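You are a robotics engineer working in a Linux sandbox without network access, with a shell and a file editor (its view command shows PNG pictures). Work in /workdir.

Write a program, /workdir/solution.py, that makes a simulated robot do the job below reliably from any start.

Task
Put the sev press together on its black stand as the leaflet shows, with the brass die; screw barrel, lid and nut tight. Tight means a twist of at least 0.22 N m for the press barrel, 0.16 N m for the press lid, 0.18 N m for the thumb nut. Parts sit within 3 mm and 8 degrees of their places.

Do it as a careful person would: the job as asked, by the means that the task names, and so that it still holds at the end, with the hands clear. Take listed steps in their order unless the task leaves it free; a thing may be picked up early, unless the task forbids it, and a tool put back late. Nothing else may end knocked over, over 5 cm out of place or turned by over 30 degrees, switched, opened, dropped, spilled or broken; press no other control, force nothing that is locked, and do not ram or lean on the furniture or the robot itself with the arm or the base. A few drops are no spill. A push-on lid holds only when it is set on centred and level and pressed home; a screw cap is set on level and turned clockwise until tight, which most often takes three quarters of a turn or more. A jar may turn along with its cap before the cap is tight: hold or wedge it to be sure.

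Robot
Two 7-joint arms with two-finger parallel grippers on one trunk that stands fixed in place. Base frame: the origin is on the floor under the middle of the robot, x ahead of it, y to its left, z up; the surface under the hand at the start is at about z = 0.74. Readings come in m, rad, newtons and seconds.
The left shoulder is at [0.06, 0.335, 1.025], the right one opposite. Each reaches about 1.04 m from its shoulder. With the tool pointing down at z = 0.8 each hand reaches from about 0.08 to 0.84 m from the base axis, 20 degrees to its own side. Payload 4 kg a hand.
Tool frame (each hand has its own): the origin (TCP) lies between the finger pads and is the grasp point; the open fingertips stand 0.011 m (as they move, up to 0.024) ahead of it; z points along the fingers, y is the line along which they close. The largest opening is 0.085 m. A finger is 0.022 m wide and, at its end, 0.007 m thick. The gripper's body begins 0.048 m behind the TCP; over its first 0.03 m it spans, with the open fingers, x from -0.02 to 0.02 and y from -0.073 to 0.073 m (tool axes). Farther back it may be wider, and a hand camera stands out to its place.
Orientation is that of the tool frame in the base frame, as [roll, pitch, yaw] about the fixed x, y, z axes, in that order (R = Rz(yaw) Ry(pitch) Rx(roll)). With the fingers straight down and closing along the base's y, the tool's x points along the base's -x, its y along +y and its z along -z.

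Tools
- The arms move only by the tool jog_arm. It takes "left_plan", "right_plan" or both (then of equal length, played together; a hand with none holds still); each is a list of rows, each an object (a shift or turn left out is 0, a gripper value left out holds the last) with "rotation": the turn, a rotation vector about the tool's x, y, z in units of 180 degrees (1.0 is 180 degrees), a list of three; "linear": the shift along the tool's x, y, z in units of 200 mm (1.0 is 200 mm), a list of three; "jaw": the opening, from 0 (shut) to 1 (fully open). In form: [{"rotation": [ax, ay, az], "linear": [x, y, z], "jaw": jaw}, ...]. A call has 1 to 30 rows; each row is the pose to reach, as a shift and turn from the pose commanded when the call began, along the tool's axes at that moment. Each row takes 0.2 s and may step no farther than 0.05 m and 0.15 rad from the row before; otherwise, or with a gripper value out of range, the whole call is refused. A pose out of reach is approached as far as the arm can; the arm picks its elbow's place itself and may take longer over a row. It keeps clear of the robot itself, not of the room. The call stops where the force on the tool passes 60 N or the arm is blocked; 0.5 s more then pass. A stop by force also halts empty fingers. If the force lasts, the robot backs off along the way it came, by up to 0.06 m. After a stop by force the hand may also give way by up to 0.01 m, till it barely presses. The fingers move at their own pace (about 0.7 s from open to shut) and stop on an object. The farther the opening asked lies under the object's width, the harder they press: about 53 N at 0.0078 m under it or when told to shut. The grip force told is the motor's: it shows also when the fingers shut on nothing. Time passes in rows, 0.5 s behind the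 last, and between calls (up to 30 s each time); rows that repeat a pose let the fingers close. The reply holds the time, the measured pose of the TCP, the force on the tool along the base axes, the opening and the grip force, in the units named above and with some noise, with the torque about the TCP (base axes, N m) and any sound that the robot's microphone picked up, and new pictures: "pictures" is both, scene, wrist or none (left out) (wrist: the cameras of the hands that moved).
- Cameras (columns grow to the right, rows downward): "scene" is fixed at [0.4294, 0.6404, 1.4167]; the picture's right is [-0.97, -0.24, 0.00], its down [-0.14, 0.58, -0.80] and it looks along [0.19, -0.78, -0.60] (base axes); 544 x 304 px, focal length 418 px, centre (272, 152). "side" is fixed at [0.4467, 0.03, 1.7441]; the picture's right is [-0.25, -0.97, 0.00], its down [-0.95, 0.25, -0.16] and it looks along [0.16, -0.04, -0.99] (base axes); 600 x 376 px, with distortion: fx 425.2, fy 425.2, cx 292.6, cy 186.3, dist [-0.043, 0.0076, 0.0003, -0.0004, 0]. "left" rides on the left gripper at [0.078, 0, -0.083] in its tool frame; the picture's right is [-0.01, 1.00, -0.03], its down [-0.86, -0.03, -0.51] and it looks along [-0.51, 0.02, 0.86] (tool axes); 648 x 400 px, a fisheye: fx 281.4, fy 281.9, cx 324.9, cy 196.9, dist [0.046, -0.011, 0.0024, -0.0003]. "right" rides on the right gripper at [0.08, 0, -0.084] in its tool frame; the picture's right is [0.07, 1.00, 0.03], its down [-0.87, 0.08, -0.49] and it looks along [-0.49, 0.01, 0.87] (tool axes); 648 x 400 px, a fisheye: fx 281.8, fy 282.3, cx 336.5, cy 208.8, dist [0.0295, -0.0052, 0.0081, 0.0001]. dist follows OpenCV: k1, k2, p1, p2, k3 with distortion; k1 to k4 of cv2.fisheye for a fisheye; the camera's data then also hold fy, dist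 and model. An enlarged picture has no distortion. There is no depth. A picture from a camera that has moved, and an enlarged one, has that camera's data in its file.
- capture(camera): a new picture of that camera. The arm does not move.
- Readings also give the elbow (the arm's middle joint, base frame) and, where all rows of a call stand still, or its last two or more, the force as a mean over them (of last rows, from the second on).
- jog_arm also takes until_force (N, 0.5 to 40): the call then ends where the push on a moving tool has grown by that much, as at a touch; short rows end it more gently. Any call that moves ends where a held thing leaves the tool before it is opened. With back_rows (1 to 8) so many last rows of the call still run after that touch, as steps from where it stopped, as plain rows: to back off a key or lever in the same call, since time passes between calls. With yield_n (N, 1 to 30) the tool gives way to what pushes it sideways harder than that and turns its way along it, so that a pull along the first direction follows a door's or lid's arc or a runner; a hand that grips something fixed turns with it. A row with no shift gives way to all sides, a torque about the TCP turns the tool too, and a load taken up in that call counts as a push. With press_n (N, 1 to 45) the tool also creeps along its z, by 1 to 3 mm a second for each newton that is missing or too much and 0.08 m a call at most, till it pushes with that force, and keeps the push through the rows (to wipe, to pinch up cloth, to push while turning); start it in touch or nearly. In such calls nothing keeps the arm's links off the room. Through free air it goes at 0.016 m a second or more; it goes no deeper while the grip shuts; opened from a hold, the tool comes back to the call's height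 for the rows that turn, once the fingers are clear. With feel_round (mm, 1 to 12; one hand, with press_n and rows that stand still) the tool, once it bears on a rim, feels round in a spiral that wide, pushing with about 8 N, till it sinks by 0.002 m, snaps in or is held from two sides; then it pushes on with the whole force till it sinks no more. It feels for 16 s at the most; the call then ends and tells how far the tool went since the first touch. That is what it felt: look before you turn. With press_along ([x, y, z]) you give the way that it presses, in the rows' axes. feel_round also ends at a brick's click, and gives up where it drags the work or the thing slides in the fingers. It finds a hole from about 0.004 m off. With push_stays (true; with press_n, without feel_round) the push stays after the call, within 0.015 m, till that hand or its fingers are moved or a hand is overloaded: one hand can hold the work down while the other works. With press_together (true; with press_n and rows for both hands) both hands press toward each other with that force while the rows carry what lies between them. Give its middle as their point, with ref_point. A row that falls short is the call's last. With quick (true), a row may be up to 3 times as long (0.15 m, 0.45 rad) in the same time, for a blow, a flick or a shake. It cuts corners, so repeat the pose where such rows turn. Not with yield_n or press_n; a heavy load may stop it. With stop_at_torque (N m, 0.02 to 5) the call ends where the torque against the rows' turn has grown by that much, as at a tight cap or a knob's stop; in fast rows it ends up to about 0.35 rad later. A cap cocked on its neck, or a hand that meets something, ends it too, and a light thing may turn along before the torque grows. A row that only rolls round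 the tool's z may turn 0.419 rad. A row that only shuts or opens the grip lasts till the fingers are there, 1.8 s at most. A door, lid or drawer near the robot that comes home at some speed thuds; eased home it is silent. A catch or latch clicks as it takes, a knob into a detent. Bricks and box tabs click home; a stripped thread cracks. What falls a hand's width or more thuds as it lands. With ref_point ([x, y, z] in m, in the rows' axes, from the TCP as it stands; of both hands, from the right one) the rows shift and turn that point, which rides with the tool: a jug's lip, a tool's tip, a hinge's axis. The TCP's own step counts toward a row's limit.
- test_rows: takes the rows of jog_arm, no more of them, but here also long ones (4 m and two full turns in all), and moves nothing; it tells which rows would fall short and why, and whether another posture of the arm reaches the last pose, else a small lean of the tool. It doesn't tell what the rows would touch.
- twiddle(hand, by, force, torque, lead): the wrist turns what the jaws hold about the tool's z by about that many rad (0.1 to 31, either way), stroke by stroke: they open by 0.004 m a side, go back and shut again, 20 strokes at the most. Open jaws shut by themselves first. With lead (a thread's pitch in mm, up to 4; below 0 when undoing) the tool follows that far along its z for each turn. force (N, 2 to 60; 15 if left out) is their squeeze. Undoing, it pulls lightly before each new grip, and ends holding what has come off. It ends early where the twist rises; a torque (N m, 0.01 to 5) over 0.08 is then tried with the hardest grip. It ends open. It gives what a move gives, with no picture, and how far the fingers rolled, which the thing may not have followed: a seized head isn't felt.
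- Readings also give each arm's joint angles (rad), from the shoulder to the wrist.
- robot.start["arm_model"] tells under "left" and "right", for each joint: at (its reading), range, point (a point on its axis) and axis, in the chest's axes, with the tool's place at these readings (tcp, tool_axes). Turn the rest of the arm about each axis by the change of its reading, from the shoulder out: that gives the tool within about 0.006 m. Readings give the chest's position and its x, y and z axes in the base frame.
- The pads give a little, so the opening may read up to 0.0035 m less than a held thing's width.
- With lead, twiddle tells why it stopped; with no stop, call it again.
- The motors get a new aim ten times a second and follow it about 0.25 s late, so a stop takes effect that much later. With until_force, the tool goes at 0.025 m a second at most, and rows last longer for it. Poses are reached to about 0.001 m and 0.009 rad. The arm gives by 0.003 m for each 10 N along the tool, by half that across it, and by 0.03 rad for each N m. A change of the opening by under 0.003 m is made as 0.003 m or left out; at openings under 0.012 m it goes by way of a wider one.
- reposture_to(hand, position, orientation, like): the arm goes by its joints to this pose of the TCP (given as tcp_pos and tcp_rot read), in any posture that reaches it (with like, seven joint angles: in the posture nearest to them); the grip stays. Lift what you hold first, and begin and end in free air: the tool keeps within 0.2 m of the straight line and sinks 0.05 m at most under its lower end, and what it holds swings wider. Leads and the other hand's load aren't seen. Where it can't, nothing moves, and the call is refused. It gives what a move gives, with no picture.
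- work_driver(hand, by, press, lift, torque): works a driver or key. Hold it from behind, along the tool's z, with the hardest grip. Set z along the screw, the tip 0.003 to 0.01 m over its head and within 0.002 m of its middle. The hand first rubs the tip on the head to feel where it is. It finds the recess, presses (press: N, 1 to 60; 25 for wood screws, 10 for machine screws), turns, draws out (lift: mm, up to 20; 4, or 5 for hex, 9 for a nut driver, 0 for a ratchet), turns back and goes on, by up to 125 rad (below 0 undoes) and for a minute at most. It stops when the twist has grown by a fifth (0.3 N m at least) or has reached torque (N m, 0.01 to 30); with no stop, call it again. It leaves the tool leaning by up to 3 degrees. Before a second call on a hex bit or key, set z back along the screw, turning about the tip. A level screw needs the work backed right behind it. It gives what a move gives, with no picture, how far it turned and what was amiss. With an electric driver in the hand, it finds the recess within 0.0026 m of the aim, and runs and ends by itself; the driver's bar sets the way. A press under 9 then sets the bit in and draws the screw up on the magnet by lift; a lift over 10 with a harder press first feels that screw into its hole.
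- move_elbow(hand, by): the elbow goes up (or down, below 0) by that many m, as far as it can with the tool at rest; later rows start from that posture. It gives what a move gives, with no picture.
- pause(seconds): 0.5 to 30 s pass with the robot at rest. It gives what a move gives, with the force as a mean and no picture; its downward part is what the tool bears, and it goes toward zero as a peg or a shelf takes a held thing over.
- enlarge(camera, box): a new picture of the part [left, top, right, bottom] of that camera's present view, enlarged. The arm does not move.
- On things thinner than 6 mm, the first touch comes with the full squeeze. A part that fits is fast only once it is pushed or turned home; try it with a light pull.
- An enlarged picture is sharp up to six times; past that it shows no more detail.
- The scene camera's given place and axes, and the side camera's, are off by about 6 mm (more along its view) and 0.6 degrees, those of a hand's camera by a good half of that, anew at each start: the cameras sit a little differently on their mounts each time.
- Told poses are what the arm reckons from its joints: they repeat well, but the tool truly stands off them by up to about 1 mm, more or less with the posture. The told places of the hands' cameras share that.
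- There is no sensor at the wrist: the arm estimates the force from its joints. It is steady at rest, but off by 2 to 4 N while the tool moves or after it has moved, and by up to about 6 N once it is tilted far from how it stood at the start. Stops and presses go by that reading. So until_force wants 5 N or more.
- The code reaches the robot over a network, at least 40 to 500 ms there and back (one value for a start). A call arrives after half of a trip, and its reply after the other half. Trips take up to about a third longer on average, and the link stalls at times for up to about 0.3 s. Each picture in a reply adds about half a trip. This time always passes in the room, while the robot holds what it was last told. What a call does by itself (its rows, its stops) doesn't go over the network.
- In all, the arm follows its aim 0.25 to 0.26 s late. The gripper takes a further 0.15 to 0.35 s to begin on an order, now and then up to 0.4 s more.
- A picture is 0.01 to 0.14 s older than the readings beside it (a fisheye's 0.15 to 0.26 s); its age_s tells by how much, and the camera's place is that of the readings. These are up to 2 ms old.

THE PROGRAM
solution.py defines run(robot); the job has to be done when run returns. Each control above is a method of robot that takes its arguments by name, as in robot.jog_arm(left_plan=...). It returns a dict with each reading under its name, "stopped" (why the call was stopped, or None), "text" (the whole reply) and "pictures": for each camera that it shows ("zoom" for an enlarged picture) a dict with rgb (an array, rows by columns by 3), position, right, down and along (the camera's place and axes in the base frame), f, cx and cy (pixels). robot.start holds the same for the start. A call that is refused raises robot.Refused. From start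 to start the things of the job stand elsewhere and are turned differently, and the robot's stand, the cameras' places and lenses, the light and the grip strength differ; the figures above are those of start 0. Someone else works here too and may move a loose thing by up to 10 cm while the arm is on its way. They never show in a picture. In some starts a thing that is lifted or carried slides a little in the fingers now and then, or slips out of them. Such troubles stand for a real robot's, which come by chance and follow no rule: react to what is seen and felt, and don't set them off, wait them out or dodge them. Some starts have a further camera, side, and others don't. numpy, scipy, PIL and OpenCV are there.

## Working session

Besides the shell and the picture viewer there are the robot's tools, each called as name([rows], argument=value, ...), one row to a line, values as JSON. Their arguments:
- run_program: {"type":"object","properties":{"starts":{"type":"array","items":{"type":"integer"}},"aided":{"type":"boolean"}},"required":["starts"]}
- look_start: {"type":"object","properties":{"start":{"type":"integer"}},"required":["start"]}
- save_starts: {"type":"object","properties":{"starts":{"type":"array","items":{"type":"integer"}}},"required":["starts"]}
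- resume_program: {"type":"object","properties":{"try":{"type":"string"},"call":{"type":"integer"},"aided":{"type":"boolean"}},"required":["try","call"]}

Start 0 reads:
t: 0.0
left_tcp_pos: [0.4395, 0.1352, 1.0477]
left_tcp_rot: [-3.141, 0.0, -3.141]
left_ft_force: [0.0, 0.0, 0.0]
left_torque: [0.0, 0.0, 0.0]
left_finger_gap: 0.0852
left_grip_force: 0.2
left_joint angles: [0.035, 0.353, -0.621, 1.492, 0.208, 1.363, 2.471]
left_elbow: [0.2019, 0.3319, 1.4211]
right_tcp_pos: [0.5159, -0.171, 1.0252]
right_tcp_rot: [3.14, 0.0, -3.14]
right_ft_force: [0.0, 0.0, 0.0]
right_torque: [0.0, 0.0, 0.0]
right_finger_gap: 0.0852
right_grip_force: 0.0
right_joint angles: [-0.115, 0.543, -0.766, 1.349, 0.372, 1.393, 2.501]
right_elbow: [0.2708, -0.3621, 1.3868]
chest position: [0.0001, 0.0, 1.0246]
chest axes: [[1.0, -0.0002, 0.0], [0.0002, 1.0, 0.0], [0.0, 0.0, 1.0]]
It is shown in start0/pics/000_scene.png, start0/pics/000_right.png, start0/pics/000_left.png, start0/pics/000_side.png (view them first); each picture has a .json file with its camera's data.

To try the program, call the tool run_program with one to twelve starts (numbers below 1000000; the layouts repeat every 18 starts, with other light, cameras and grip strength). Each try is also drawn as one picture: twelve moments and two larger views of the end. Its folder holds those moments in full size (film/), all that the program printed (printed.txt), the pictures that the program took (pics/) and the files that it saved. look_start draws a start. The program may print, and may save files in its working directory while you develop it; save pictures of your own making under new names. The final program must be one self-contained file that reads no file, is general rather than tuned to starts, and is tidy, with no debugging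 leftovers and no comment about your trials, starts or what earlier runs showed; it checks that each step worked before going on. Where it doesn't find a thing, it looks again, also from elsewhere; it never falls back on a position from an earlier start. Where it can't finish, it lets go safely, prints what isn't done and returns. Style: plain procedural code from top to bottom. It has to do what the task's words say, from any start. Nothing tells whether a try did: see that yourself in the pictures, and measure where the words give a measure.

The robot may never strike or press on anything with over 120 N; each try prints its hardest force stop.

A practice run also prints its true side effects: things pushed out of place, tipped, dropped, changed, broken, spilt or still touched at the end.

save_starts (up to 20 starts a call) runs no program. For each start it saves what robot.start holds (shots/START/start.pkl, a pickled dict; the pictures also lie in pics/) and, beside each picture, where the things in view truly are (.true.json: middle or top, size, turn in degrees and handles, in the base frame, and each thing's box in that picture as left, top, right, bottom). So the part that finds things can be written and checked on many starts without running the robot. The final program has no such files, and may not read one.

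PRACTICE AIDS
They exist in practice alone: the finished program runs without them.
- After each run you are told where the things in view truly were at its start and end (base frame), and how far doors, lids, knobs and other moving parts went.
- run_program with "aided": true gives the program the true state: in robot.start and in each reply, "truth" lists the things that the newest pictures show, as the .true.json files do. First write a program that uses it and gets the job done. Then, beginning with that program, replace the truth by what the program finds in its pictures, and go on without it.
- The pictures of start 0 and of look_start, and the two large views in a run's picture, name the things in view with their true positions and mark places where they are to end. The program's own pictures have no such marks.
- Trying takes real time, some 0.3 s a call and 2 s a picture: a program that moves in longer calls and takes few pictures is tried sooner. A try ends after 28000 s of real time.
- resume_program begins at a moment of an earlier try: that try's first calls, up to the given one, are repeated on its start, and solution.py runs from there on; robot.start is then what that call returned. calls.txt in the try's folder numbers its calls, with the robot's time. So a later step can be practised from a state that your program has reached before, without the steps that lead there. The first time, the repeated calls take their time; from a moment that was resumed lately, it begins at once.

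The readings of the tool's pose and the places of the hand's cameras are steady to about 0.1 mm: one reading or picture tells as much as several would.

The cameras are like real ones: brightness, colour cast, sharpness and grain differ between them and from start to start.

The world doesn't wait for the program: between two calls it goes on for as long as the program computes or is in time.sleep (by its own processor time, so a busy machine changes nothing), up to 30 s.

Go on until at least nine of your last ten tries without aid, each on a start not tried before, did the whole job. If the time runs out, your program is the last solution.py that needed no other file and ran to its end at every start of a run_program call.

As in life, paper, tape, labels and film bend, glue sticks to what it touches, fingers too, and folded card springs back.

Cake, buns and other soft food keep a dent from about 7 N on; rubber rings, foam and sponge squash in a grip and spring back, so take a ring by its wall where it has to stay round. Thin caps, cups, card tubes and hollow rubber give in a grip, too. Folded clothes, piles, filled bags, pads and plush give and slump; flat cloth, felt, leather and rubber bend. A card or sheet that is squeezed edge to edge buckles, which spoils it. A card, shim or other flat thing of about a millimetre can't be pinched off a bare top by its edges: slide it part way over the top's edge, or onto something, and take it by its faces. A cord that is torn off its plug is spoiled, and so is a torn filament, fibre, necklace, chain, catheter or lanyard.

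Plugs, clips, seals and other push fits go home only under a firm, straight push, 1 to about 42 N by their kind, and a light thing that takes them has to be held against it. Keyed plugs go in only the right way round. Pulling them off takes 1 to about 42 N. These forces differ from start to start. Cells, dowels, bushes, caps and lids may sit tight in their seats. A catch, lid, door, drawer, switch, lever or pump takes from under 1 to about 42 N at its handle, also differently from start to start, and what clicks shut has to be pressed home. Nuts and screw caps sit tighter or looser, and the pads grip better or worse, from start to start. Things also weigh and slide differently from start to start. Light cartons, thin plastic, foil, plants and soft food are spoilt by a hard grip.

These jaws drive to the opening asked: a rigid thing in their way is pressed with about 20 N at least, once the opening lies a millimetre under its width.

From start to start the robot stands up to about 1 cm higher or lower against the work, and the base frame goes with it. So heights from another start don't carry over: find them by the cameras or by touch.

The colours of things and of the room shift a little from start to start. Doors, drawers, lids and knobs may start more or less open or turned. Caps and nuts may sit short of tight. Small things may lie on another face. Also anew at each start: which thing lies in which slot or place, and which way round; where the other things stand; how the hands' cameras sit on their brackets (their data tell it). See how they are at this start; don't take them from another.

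```bash
cd /workdir; ls -laR . | head -50; cat start0/pics/*.json; nproc; python3 -c "import cv2, scipy, numpy; print(cv2.__version__, scipy.__version__, numpy.__version__)"
```

```text
.:
total 16
drwxr-xr-x  4 agent agent 4096 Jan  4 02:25 .
drwxr-xr-x 22 root  root  4096 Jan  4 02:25 ..
drwxr-xr-x  2 agent agent 4096 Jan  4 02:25 pics
drwxr-xr-x  3 agent agent 4096 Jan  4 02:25 start0

./pics:
total 8
drwxr-xr-x 2 agent agent 4096 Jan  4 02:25 .
drwxr-xr-x 4 agent agent 4096 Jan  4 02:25 ..

./start0:
total 12
drwxr-xr-x 3 agent agent 4096 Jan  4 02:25 .
drwxr-xr-x 4 agent agent 4096 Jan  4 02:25 ..
drwxr-xr-x 2 agent agent 4096 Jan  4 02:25 pics

./start0/pics:
total 1348
drwxr-xr-x 2 agent agent   4096 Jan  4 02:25 .
drwxr-xr-x 3 agent agent   4096 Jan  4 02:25 ..
-rw-r--r-- 1 agent agent    272 Jan  1  1970 000_left.json
-rw-r--r-- 1 agent agent 352126 Jan  1  1970 000_left.png
-rw-r--r-- 1 agent agent    275 Jan  1  1970 000_right.json
-rw-r--r-- 1 agent agent 389588 Jan  1  1970 000_right.png
-rw-r--r-- 1 agent agent    199 Jan  1  1970 000_scene.json
-rw-r--r-- 1 agent agent 237700 Jan  1  1970 000_scene.png
-rw-r--r-- 1 agent agent    274 Jan  1  1970 000_side.json
-rw-r--r-- 1 agent agent 367244 Jan  1  1970 000_side.png
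{"position": [0.3625, 0.135, 1.1301], "right": [0.0124, 0.9994, 0.0316], "down": [0.8618, -0.0267, 0.5066], "along": [0.5071, 0.0209, -0.8617], "f": 281.4, "cx": 324.9, "cy": 196.9, "fy": 281.9, "dist": [0.046, -0.011, 0.0024, -0.0003], "model": "fisheye", "age_s": 0.221}{"position": [0.4358, -0.1702, 1.1085], "right": [-0.0773, 0.9966, -0.0291], "down": [0.8652, 0.0815, 0.4948], "along": [0.4955, 0.013, -0.8685], "f": 281.8, "cx": 336.5, "cy": 208.8, "fy": 282.3, "dist": [0.0295, -0.0052, 0.0081, 0.0001], "model": "fisheye", "age_s": 0.231}{"position": [0.4294, 0.6404, 1.4167], "right": [-0.9701, -0.2426, 0.0], "down": [-0.1448, 0.5791, -0.8023], "along": [0.1946, -0.7783, -0.5969], "f": 417.6, "cx": 272.0, "cy": 152.0, "age_s": 0.045}{"position": [0.4467, 0.03, 1.7441], "right": [-0.2549, -0.967, 0.0], "down": [-0.9544, 0.2516, -0.1604], "along": [0.1551, -0.0409, -0.9871], "f": 425.2, "cx": 292.6, "cy": 186.3, "fy": 425.2, "dist": [-0.043, 0.0076, 0.0003, -0.0004, 0], "model": "radial", "age_s": 0.049}2
4.12.0 1.16.1 2.3.5
```

View /workdir/start0/pics/000_scene.png

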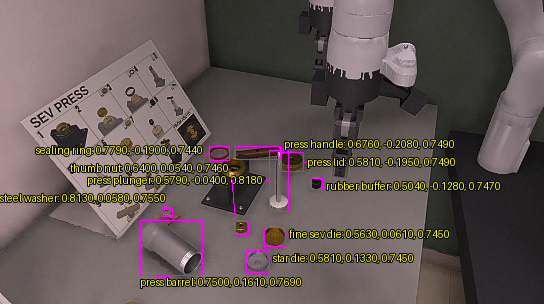

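View /workdir/start0/pics/000_right.png

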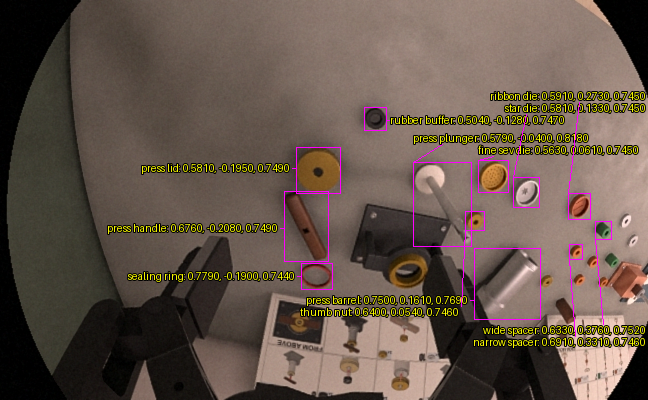

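View /workdir/start0/pics/000_left.png

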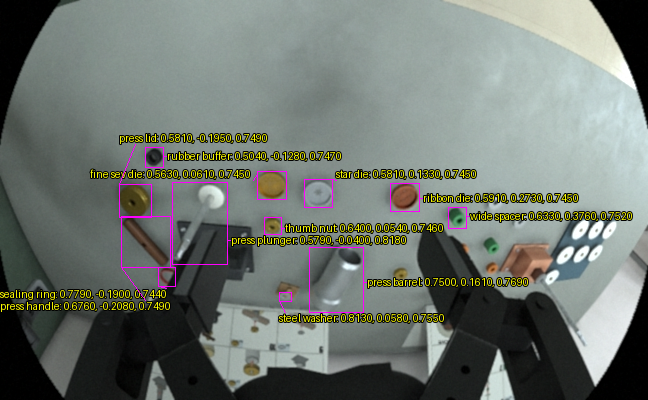

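View /workdir/start0/pics/000_side.png

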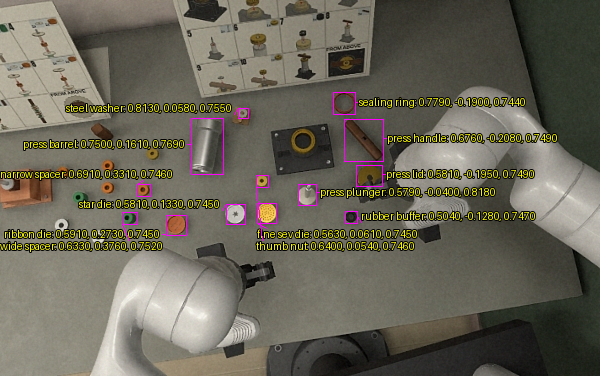

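save_starts(starts=[0,1,2,3,4,5,6,7,8,9,10,11,12,13,14,15,16,17])

```text
shots/0: start.pkl, pics/000_scene.true.json, pics/000_right.true.json, pics/000_left.true.json, pics/000_side.true.json
shots/1: start.pkl, pics/000_scene.true.json, pics/000_right.true.json, pics/000_left.true.json, pics/000_side.true.json
shots/2: start.pkl, pics/000_scene.true.json, pics/000_right.true.json, pics/000_left.true.json, pics/000_side.true.json
shots/3: start.pkl, pics/000_scene.true.json, pics/000_right.true.json, pics/000_left.true.json, pics/000_side.true.json
shots/4: start.pkl, pics/000_scene.true.json, pics/000_right.true.json, pics/000_left.true.json, pics/000_side.true.json
shots/5: start.pkl, pics/000_scene.true.json, pics/000_right.true.json, pics/000_left.true.json, pics/000_side.true.json
shots/6: start.pkl, pics/000_scene.true.json, pics/000_right.true.json, pics/000_left.true.json, pics/000_side.true.json
shots/7: start.pkl, pics/000_scene.true.json, pics/000_right.true.json, pics/000_left.true.json, pics/000_side.true.json
shots/8: start.pkl, pics/000_scene.true.json, pics/000_right.true.json, pics/000_left.true.json, pics/000_side.true.json
shots/9: start.pkl, pics/000_scene.true.json, pics/000_right.true.json, pics/000_left.true.json, pics/000_side.true.json
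shots/10: start.pkl, pics/000_scene.true.json, pics/000_right.true.json, pics/000_left.true.json, pics/000_side.true.json
shots/11: start.pkl, pics/000_scene.true.json, pics/000_right.true.json, pics/000_left.true.json, pics/000_side.true.json
shots/12: start.pkl, pics/000_scene.true.json, pics/000_right.true.json, pics/000_left.true.json, pics/000_side.true.json
shots/13: start.pkl, pics/000_scene.true.json, pics/000_right.true.json, pics/000_left.true.json, pics/000_side.true.json
shots/14: start.pkl, pics/000_scene.true.json, pics/000_right.true.json, pics/000_left.true.json, pics/000_side.true.json
shots/15: start.pkl, pics/000_scene.true.json, pics/000_right.true.json, pics/000_left.true.json, pics/000_side.true.json
shots/16: start.pkl, pics/000_scene.true.json, pics/000_right.true.json, pics/000_left.true.json, pics/000_side.true.json
shots/17: start.pkl, pics/000_scene.true.json, pics/000_right.true.json, pics/000_left.true.json, pics/000_side.true.json
```

```bash
cd /workdir; cat > solution.py <<'E'
import numpy as np
from PIL import Image
def run(robot):
    print({k:(v if k!='pictures' else list(v)) for k,v in robot.start.items()})
    for cam,box in [('scene',[0,35,215,240]),('scene',[15,80,115,180]),('scene',[80,40,180,140]),('scene',[40,130,140,230]),('scene',[115,80,215,180]),
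      ('side',[170,0,380,110]),('side',[170,0,280,100]),('side',[270,0,380,100]),('side',[260,110,360,210]),('side',[185,100,285,180]),('side',[320,85,420,195]),('side',[160,170,290,240]),('scene',[190,135,290,235]),('scene',[135,195,225,285]),('scene',[245,140,335,220])]:
        r=robot.enlarge(camera=cam,box=box)
        print(r['text'],{k:(v if k!='rgb' else v.shape) for k,v in r['pictures']['zoom'].items()})
E
```

```text
(no output)
```

run_program(starts=[0], aided=true)

```text
start 0: the program ran to its end; ended at 3 s after 15 calls; force stops 0; side effects: none; picture: runs/002_start0/film.png
truly, at the start (base frame, m): fine sev die middle [0.563, 0.061, 0.745], turned -4.0 degrees; sealing ring middle [0.779, -0.19, 0.744], turned 43.0 degrees; press plunger middle [0.579, -0.04, 0.818], turned 28.0 degrees; rubber buffer middle [0.504, -0.128, 0.747], turned -121.0 degrees; press handle middle [0.676, -0.208, 0.749], turned 25.0 degrees; steel washer middle [0.813, 0.058, 0.755], turned -103.0 degrees; press barrel middle [0.75, 0.161, 0.769], turned 156.0 degrees; press lid middle [0.581, -0.195, 0.749], turned -12.0 degrees; thumb nut middle [0.64, 0.054, 0.746], turned -4.0 degrees; star die middle [0.581, 0.133, 0.745], turned -91.0 degrees; ribbon die middle [0.591, 0.273, 0.745], turned -54.0 degrees; wide spacer middle [0.633, 0.376, 0.752], turned -109.0 degrees; narrow spacer middle [0.691, 0.331, 0.746], turned -97.0 degrees
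truly, at the end (base frame, m): fine sev die middle [0.563, 0.061, 0.745], turned -4.0 degrees; sealing ring middle [0.779, -0.19, 0.744], turned 43.0 degrees; press plunger middle [0.579, -0.04, 0.818], turned 28.0 degrees; rubber buffer middle [0.504, -0.128, 0.747], turned -121.0 degrees; press handle middle [0.676, -0.208, 0.749], turned 25.0 degrees; steel washer middle [0.813, 0.058, 0.755], turned -103.0 degrees; press barrel middle [0.75, 0.161, 0.769], turned 156.0 degrees; press lid middle [0.581, -0.195, 0.749], turned -12.0 degrees; thumb nut middle [0.64, 0.054, 0.746], turned -4.0 degrees; star die middle [0.581, 0.133, 0.745], turned -91.0 degrees; ribbon die middle [0.591, 0.273, 0.745], turned -54.0 degrees; wide spacer middle [0.633, 0.376, 0.752], turned -109.0 degrees; narrow spacer middle [0.691, 0.331, 0.746], turned -97.0 degrees
), 'f': 1569.4, 'cx': 552.0, 'cy': 695.5, 'age_s': 0.055, 'rgb': (377, 600, 3)}
3.70 times; it has an f, cx and cy of its own {'position': array([0.4467, 0.03  , 1.7441]), 'right': array([-0.2549, -0.967 ,  0.    ]), 'down': array([-0.9544,  0.2516, -0.1604]), 'along': array([ 0.1551, -0.0409, -0.9871]), 'f': 1573.3, 'cx': 178.5, 'cy': 696.6, 'age_s': 0.041, 'rgb': (377, 600, 3)}
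3.76 times; it has an f, cx and cy of its own {'position': array([0.4467, 0.03  , 1.7441]), 'right': array([-0.2549, -0.967 ,  0.    ]), 'down': array([-0.9544,  0.2516, -0.1604]), 'along': array([ 0.1551, -0.0409, -0.9871]), 'f': 1597.3, 'cx': 234.2, 'cy': 287.3, 'age_s': 0.031, 'rgb': (377, 600, 3)}
4.68 times; it has an f, cx and cy of its own {'position': array([0.4467, 0.03  , 1.7441]), 'right': array([-0.2549, -0.967 ,  0.    ]), 'down': array([-0.9544,  0.2516, -0.1604]), 'along': array([ 0.1551, -0.0409, -0.9871]), 'f': 1991.6, 'cx': 570.9, 'cy': 405.9, 'age_s': 0.04, 'rgb': (377, 600, 3)}
3.40 times; it has an f, cx and cy of its own {'position': array([0.4467, 0.03  , 1.7441]), 'right': array([-0.2549, -0.967 ,  0.    ]), 'down': array([-0.9544,  0.2516, -0.1604]), 'along': array([ 0.1551, -0.0409, -0.9871]), 'f': 1446.7, 'cx': 35.2, 'cy': 346.7, 'age_s': 0.03, 'rgb': (377, 600, 3)}
4.60 times; it has an f, cx and cy of its own {'position': array([0.4467, 0.03  , 1.7441]), 'right': array([-0.2549, -0.967 ,  0.    ]), 'down': array([-0.9544,  0.2516, -0.1604]), 'along': array([ 0.1551, -0.0409, -0.9871]), 'f': 1954.5, 'cx': 611.9, 'cy': 101.9, 'age_s': 0.029, 'rgb': (377, 600, 3)}
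3.04 times; it has an f, cx and cy of its own {'position': array([0.4294, 0.6404, 1.4167]), 'right': array([-0.9701, -0.2426,  0.    ]), 'down': array([-0.1448,  0.5791, -0.8023]), 'along': array([ 0.1946, -0.7783, -0.5969]), 'f': 1269.6, 'cx': 369.3, 'cy': 51.7, 'age_s': 0.025, 'rgb': (304, 544, 3)}
3.38 times; it has an f, cx and cy of its own {'position': array([0.4294, 0.6404, 1.4167]), 'right': array([-0.9701, -0.2426,  0.    ]), 'down': array([-0.1448,  0.5791, -0.8023]), 'along': array([ 0.1946, -0.7783, -0.5969]), 'f': 1410.6, 'cx': 582.8, 'cy': -145.2, 'age_s': 0.024, 'rgb': (304, 544, 3)}
3.80 times; it has an f, cx and cy of its own {'position': array([0.4294, 0.6404, 1.4167]), 'right': array([-0.9701, -0.2426,  0.    ]), 'down': array([-0.1448,  0.5791, -0.8023]), 'along': array([ 0.1946, -0.7783, -0.5969]), 'f': 1586.9, 'cx': 203.6, 'cy': 45.6, 'age_s': 0.034, 'rgb': (304, 544, 3)}
```

```bash
cd /workdir; ls -R runs/002_start0; head -c 7000 runs/002_start0/printed.txt; echo; cat shots/0/pics/000_side.true.json
```

```text
runs/002_start0:
calls.txt
film
film.png
pics
printed.txt
solution.py

runs/002_start0/film:
00_0s.png
01_0s.png
02_0s.png
03_0s.png
04_0s.png
05_0s.png
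06_3s.png
07_3s.png
08_3s.png
09_3s.png
10_3s.png
11_3s.png

runs/002_start0/pics:
000_left.json
000_left.png
000_right.json
000_right.png
000_scene.json
000_scene.png
000_side.json
000_side.png
001_zoom.json
001_zoom.png
002_zoom.json
002_zoom.png
003_zoom.json
003_zoom.png
004_zoom.json
004_zoom.png
005_zoom.json
005_zoom.png
006_zoom.json
006_zoom.png
007_zoom.json
007_zoom.png
008_zoom.json
008_zoom.png
009_zoom.json
009_zoom.png
010_zoom.json
010_zoom.png
011_zoom.json
011_zoom.png
012_zoom.json
012_zoom.png
013_zoom.json
013_zoom.png
014_zoom.json
014_zoom.png
015_zoom.json
015_zoom.png
{'stopped': None, 'text': 't: 0.0\nleft_tcp_pos: [0.4395, 0.1352, 1.0477]\nleft_tcp_rot: [-3.141, 0.0, -3.141]\nleft_ft_force: [0.0, 0.0, 0.0]\nleft_torque: [0.0, 0.0, 0.0]\nleft_finger_gap: 0.0852\nleft_grip_force: 0.2\nleft_joint angles: [0.035, 0.353, -0.621, 1.492, 0.208, 1.363, 2.471]\nleft_elbow: [0.2019, 0.3319, 1.4211]\nright_tcp_pos: [0.5159, -0.171, 1.0252]\nright_tcp_rot: [3.14, 0.0, -3.14]\nright_ft_force: [0.0, 0.0, 0.0]\nright_torque: [0.0, 0.0, 0.0]\nright_finger_gap: 0.0852\nright_grip_force: 0.0\nright_joint angles: [-0.115, 0.543, -0.766, 1.349, 0.372, 1.393, 2.501]\nright_elbow: [0.2708, -0.3621, 1.3868]\nchest position: [0.0001, 0.0, 1.0246]\nchest axes: [[1.0, -0.0002, 0.0], [0.0002, 1.0, 0.0], [0.0, 0.0, 1.0]]', 't': 0.0, 'left_tcp_pos': [0.4395, 0.1352, 1.0477], 'left_tcp_rot': [-3.141, 0.0, -3.141], 'left_ft_force': [0.0, 0.0, 0.0], 'left_torque': [0.0, 0.0, 0.0], 'left_finger_gap': 0.0852, 'left_grip_force': 0.2, 'left_joint angles': [0.035, 0.353, -0.621, 1.492, 0.208, 1.363, 2.471], 'left_elbow': [0.2019, 0.3319, 1.4211], 'right_tcp_pos': [0.5159, -0.171, 1.0252], 'right_tcp_rot': [3.14, 0.0, -3.14], 'right_ft_force': [0.0, 0.0, 0.0], 'right_torque': [0.0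, 0.0, 0.0], 'right_finger_gap': 0.0852, 'right_grip_force': 0.0, 'right_joint angles': [-0.115, 0.543, -0.766, 1.349, 0.372, 1.393, 2.501], 'right_elbow': [0.2708, -0.3621, 1.3868], 'chest position': [0.0001, 0.0, 1.0246], 'chest axes': [[1.0, -0.0002, 0.0], [0.0002, 1.0, 0.0], [0.0, 0.0, 1.0]], 'truth': [{'name': 'fine sev die', 'centre': [0.563, 0.061, 0.745], 'size': [0.045, 0.045, 0.011], 'yaw': -4.0, 'tilt': 0, 'foot_top_z': [0.74, 0.751]}, {'name': 'sealing ring', 'centre': [0.779, -0.19, 0.744], 'size': [0.054, 0.054, 0.008], 'yaw': 43.0, 'tilt': 0, 'foot_top_z': [0.74, 0.748]}, {'name': 'press plunger', 'centre': [0.579, -0.04, 0.818], 'size': [0.043, 0.043, 0.156], 'yaw': 28.0, 'tilt': 0, 'foot_top_z': [0.74, 0.896]}, {'name': 'rubber buffer', 'centre': [0.504, -0.128, 0.747], 'size': [0.026, 0.026, 0.014], 'yaw': -121.0, 'tilt': 0, 'foot_top_z': [0.74, 0.754]}, {'name': 'press handle', 'centre': [0.676, -0.208, 0.749], 'size': [0.12, 0.022, 0.018], 'yaw': 25.0, 'tilt': 0, 'foot_top_z': [0.74, 0.758]}, {'name': 'steel washer', 'centre': [0.813, 0.058, 0.755], 'size': [0.024, 0.024, 0.002], 'yaw': -103.0, 'tilt': 0, 'foot_top_z': [0.754, 0.756]}, {'name': 'press barrel', 'centre': [0.75, 0.161, 0.769], 'size': [0.062, 0.062, 0.119], 'yaw': 156.0, 'tilt': 93, 'foot_top_z': [0.735, 0.803]}, {'name': 'press lid', 'centre': [0.581, -0.195, 0.749], 'size': [0.059, 0.059, 0.018], 'yaw': -12.0, 'tilt': 0, 'foot_top_z': [0.74, 0.758]}, {'name': 'thumb nut', 'centre': [0.64, 0.054, 0.746], 'size': [0.028, 0.028, 0.012], 'yaw': -4.0, 'tilt': 0, 'foot_top_z': [0.74, 0.752]}, {'name': 'star die', 'centre': [0.581, 0.133, 0.745], 'size': [0.045, 0.045, 0.011], 'yaw': -91.0, 'tilt': 0, 'foot_top_z': [0.74, 0.751]}, {'name': 'ribbon die', 'centre': [0.591, 0.273, 0.745], 'size':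 [0.045, 0.045, 0.011], 'yaw': -54.0, 'tilt': 0, 'foot_top_z': [0.74, 0.751]}, {'name': 'wide spacer', 'centre': [0.633, 0.376, 0.752], 'size': [0.026, 0.026, 0.024], 'yaw': -109.0, 'tilt': 0, 'foot_top_z': [0.74, 0.764]}, {'name': 'narrow spacer', 'centre': [0.691, 0.331, 0.746], 'size': [0.026, 0.026, 0.012], 'yaw': -97.0, 'tilt': 0, 'foot_top_z': [0.74, 0.752]}], 'pictures': ['scene', 'right', 'left', 'side'], 'arm_model': {'left': {'at': [0.03491, 0.35343, -0.62151, 1.49208, 0.20752, 1.3624, 2.47174], 'range': [[-3.05433, 3.05433], [-2.19911, 2.19911], [-3.05433, 3.05433], [0.03491, 2.53073], [-3.05433, 3.05433], [-2.04204, 2.04204], [-3.05433, 3.05433]], 'point': [[0.06, 0.33, -0.1284], [0.0602, 0.3354, 0.0], [0.1332, 0.3392, 0.1974], [0.2023, 0.3316, 0.396], [0.3585, 0.1999, 0.3542], [0.4396, 0.1354, 0.3323], [0.4395, 0.1353, 0.1649]], 'axis': [[0.0, 0.0, -1.0], [0.0349, 0.9994, 0.0], [0.3459, -0.0121, 0.9382], [0.5743, 0.7935, -0.2015], [0.7669, -0.6076, -0.2068], [0.621, 0.7838, 0.0], [0.0001, -0.0001, -1.0]], 'slides': [False, False, False, False, False, False, False], 'tcp': [0.4395, 0.1353, 0.0228], 'tool_axes': [[-1.0, 0.0002, -0.0001], [0.0002, 1.0, -0.0001], [0.0001, -0.0001, -1.0]]}, 'right': {'at': [-0.11519, 0.54245, -0.76568, 1.34966, 0.37158, 1.3933, 2.50106], 'range': [[-3.05433, 3.05433], [-2.19911, 2.19911], [-3.05433, 3.05433], [0.03491, 2.53073], [-3.05433, 3.05433], [-2.04204, 2.04204], [-3.05433, 3.05433]], 'point': [[0.06, -0.33, -0.1284], [0.0594, -0.3353, 0.0], [0.1665, -0.3542, 0.1802], [0.2712, -0.3617, 0.3626], [0.4323, -0.2338, 0.3284], [0.5158, -0.1713, 0.3098], [0.5158, -0.1709, 0.1424]], 'axis': [[0.0, 0.0, 1.0], [0.115, 0.9934, 0.0], [-0.5128, 0.0594, -0.8565], [-0.5067, 0.7844, 0.3577], [-0.7887, -0.5893, 0.1752], [-0.5985, 0.8011, 0.0004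], [-0.0008, -0.0011, 1.0]], 'slides': [False, False, False, False, False, False, False], 'tcp': [0.5159, -0.1708, 0.0003], 'tool_axes': [[-1.0, -0.0011, -0.0008], [-0.0011, 1.0, 0.0011], [0.0008, 0.0011, -1.0]]}}}
1.48 times; it has an f, cx and cy of its own {'position': array([0.4294, 0.6404, 1.4167]), 'right': array([-0.9701, -0.2426,  0.    ]), 'down': array([-0.1448,  0.5791, -0.8023]), 'along': array([ 0.1946, -0.7783, -0.5969]), 'f': 619.3, 'cx': 403.4, 'cy': 173.5, 'age_s': 0.054, 'rgb': (304, 544, 3)}
3.04 times; it has an f, cx and cy of its own {'position': array([0.4294, 0.6404, 1.4167]), 'right': array([-0.9701, -0.2426,  0.    ]), 'down': array([-0.1448,  0.5791, -0.8023]), 'along': array([ 0.1946, -0.7783, -0.5969]), 'f': 1269.6, 'cx': 826.9, 'cy': 218.9, 'age_s': 0.037, 'rgb': (304, 544, 3)}
3.04 times; it has an f, cx and cy of its own {'position': array([0.4294, 0.6404, 1.4167]), 'right': array([-0.9701, -0.2426,  0.    ]), 'down': array([-0.1448,  0.5791, -0.8023]), 'along': array([ 0.1946, -0.7783, -0.5969]), 'f': 1269.6, 'cx': 703.7, 'cy': 340.5, 'age_s': 0.027, 'rgb': (304, 544, 3)}
3.04 times; it has an f, cx and cy of its own {'position': array([0.4294, 0.6404, 1.4167]), 'right': array([-0.9701, -0.2426,  0.    ]), 'down': array([-0.1448,  0.5791, -0.8023]), 'along': array([ 0.1946, -0.7783, -0.5969]), 'f': 1269.6, 'cx': 825.3, 'cy': 66.9, 'age_s': 0.049, 'rgb': (304, 544, 3)}
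3.04 times; it has an f, cx and cy of its own {'position': array([0.4294, 0.6404, 1.4167]), 'right': array([-0.9701, -0.2426,  0.    ]), 'down': array([-0.1448,  0.5791, -0.8023]), 'along': array([ 0.1946, -0.7783, -0.5969]), 'f': 1269.6, 'cx': 597.3, 'cy': 218.9, 'age_s': 0.026, 'rgb': (304, 544, 3)}
2.83 times; it has an f, cx and cy of its own {'position': array([0.4467, 0.03  , 1.7441]), 'right': array([-0.2549, -0.967 ,  0.    ]), 'down': array([-0.9544,  0.2516, -0.1604]), 'along': array([ 0.1551, -0.0409, -0.9871]), 'f': 1201.3, 'cx': 350.2, 'cy': 562.3, 'age_s': 0.049, 'rgb': (377, 600, 3)}
3.69 times; it has an f, cx and cy of its own {'position': array([0.4467, 0.03  , 1.7441]), 'right': array([-0.2549, -0.967 ,  0.    ]), 'down': array([-0.9544,
{"time_s": 0.0, "things": [{"name": "fine sev die", "centre": [0.563, 0.061, 0.745], "size": [0.045, 0.045, 0.011], "yaw": -4.0, "tilt": 0, "foot_top_z": [0.74, 0.751], "box": [257, 203, 276, 223]}, {"name": "sealing ring", "centre": [0.779, -0.19, 0.744], "size": [0.054, 0.054, 0.008], "yaw": 43.0, "tilt": 0, "foot_top_z": [0.74, 0.748], "box": [333, 92, 355, 114]}, {"name": "press plunger", "centre": [0.579, -0.04, 0.818], "size": [0.043, 0.043, 0.156], "yaw": 28.0, "tilt": 0, "foot_top_z": [0.74, 0.896], "box": [298, 184, 316, 205]}, {"name": "rubber buffer", "centre": [0.504, -0.128, 0.747], "size": [0.026, 0.026, 0.014], "yaw": -121.0, "tilt": 0, "foot_top_z": [0.74, 0.754], "box": [345, 211, 357, 223]}, {"name": "press handle", "centre": [0.676, -0.208, 0.749], "size": [0.12, 0.022, 0.018], "yaw": 25.0, "tilt": 0, "foot_top_z": [0.74, 0.758], "box": [344, 119, 383, 161]}, {"name": "steel washer", "centre": [0.813, 0.058, 0.755], "size": [0.024, 0.024, 0.002], "yaw": -103.0, "tilt": 0, "foot_top_z": [0.754, 0.756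], "box": [238, 108, 248, 118]}, {"name": "press barrel", "centre": [0.75, 0.161, 0.769], "size": [0.062, 0.062, 0.119], "yaw": 156.0, "tilt": 93, "foot_top_z": [0.735, 0.803], "box": [191, 118, 223, 174]}, {"name": "press lid", "centre": [0.581, -0.195, 0.749], "size": [0.059, 0.059, 0.018], "yaw": -12.0, "tilt": 0, "foot_top_z": [0.74, 0.758], "box": [356, 165, 382, 186]}, {"name": "thumb nut", "centre": [0.64, 0.054, 0.746], "size": [0.028, 0.028, 0.012], "yaw": -4.0, "tilt": 0, "foot_top_z": [0.74, 0.752], "box": [256, 175, 268, 187]}, {"name": "star die", "centre": [0.581, 0.133, 0.745], "size": [0.045, 0.045, 0.011], "yaw": -91.0, "tilt": 0, "foot_top_z": [0.74, 0.751], "box": [226, 204, 245, 224]}, {"name": "ribbon die", "centre": [0.591, 0.273, 0.745], "size": [0.045, 0.045, 0.011], "yaw": -54.0, "tilt": 0, "foot_top_z": [0.74, 0.751], "box": [166, 215, 186, 235]}, {"name": "wide spacer", "centre": [0.633, 0.376, 0.752], "size": [0.026, 0.026, 0.024], "yaw": -109.0, "tilt": 0, "foot_top_z": [0.74, 0.764], "box": [122, 212, 137, 224]}, {"name": "narrow spacer", "centre": [0.691, 0.331, 0.746], "size": [0.026, 0.026, 0.012], "yaw": -97.0, "tilt": 0, "foot_top_z": [0.74, 0.752], "box": [137, 184, 150, 196]}]}
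```

```bash
cd /workdir; mkdir -p tools; cat > tools/mont.py <<'E'
import sys
from PIL import Image, ImageDraw
def mont(files,out,cols=2,scale=1.0):
    ims=[Image.open(f).convert('RGB') for f in files]
    w=int(max(i.width for i in ims)*scale);h=int(max(i.height for i in ims)*scale)
    rows=(len(ims)+cols-1)//cols
    M=Image.new('RGB',(w*cols,h*rows))
    for k,i in enumerate(ims):
        if scale!=1: i=i.resize((int(i.width*scale),int(i.height*scale)),Image.LANCZOS)
        ImageDraw.Draw(i).text((2,2),'/'.join(files[k].split('/')[-3:]),fill=(255,255,0))
        M.paste(i,(k%cols*w,k//cols*h))
    M.save(out)
if __name__=='__main__':
    mont(sys.argv[4:],sys.argv[1],int(sys.argv[2]),float(sys.argv[3]))
E
P=runs/002_start0/pics; python3 tools/mont.py /tmp/a.png 2 1.3 $P/00[2-5]_zoom.png $P/00[78]_zoom.png;  python3 tools/mont.py /tmp/b.png 2 1.2 $P/009_zoom.png $P/01[0-5]_zoom.png
```

```text
(no output)
```

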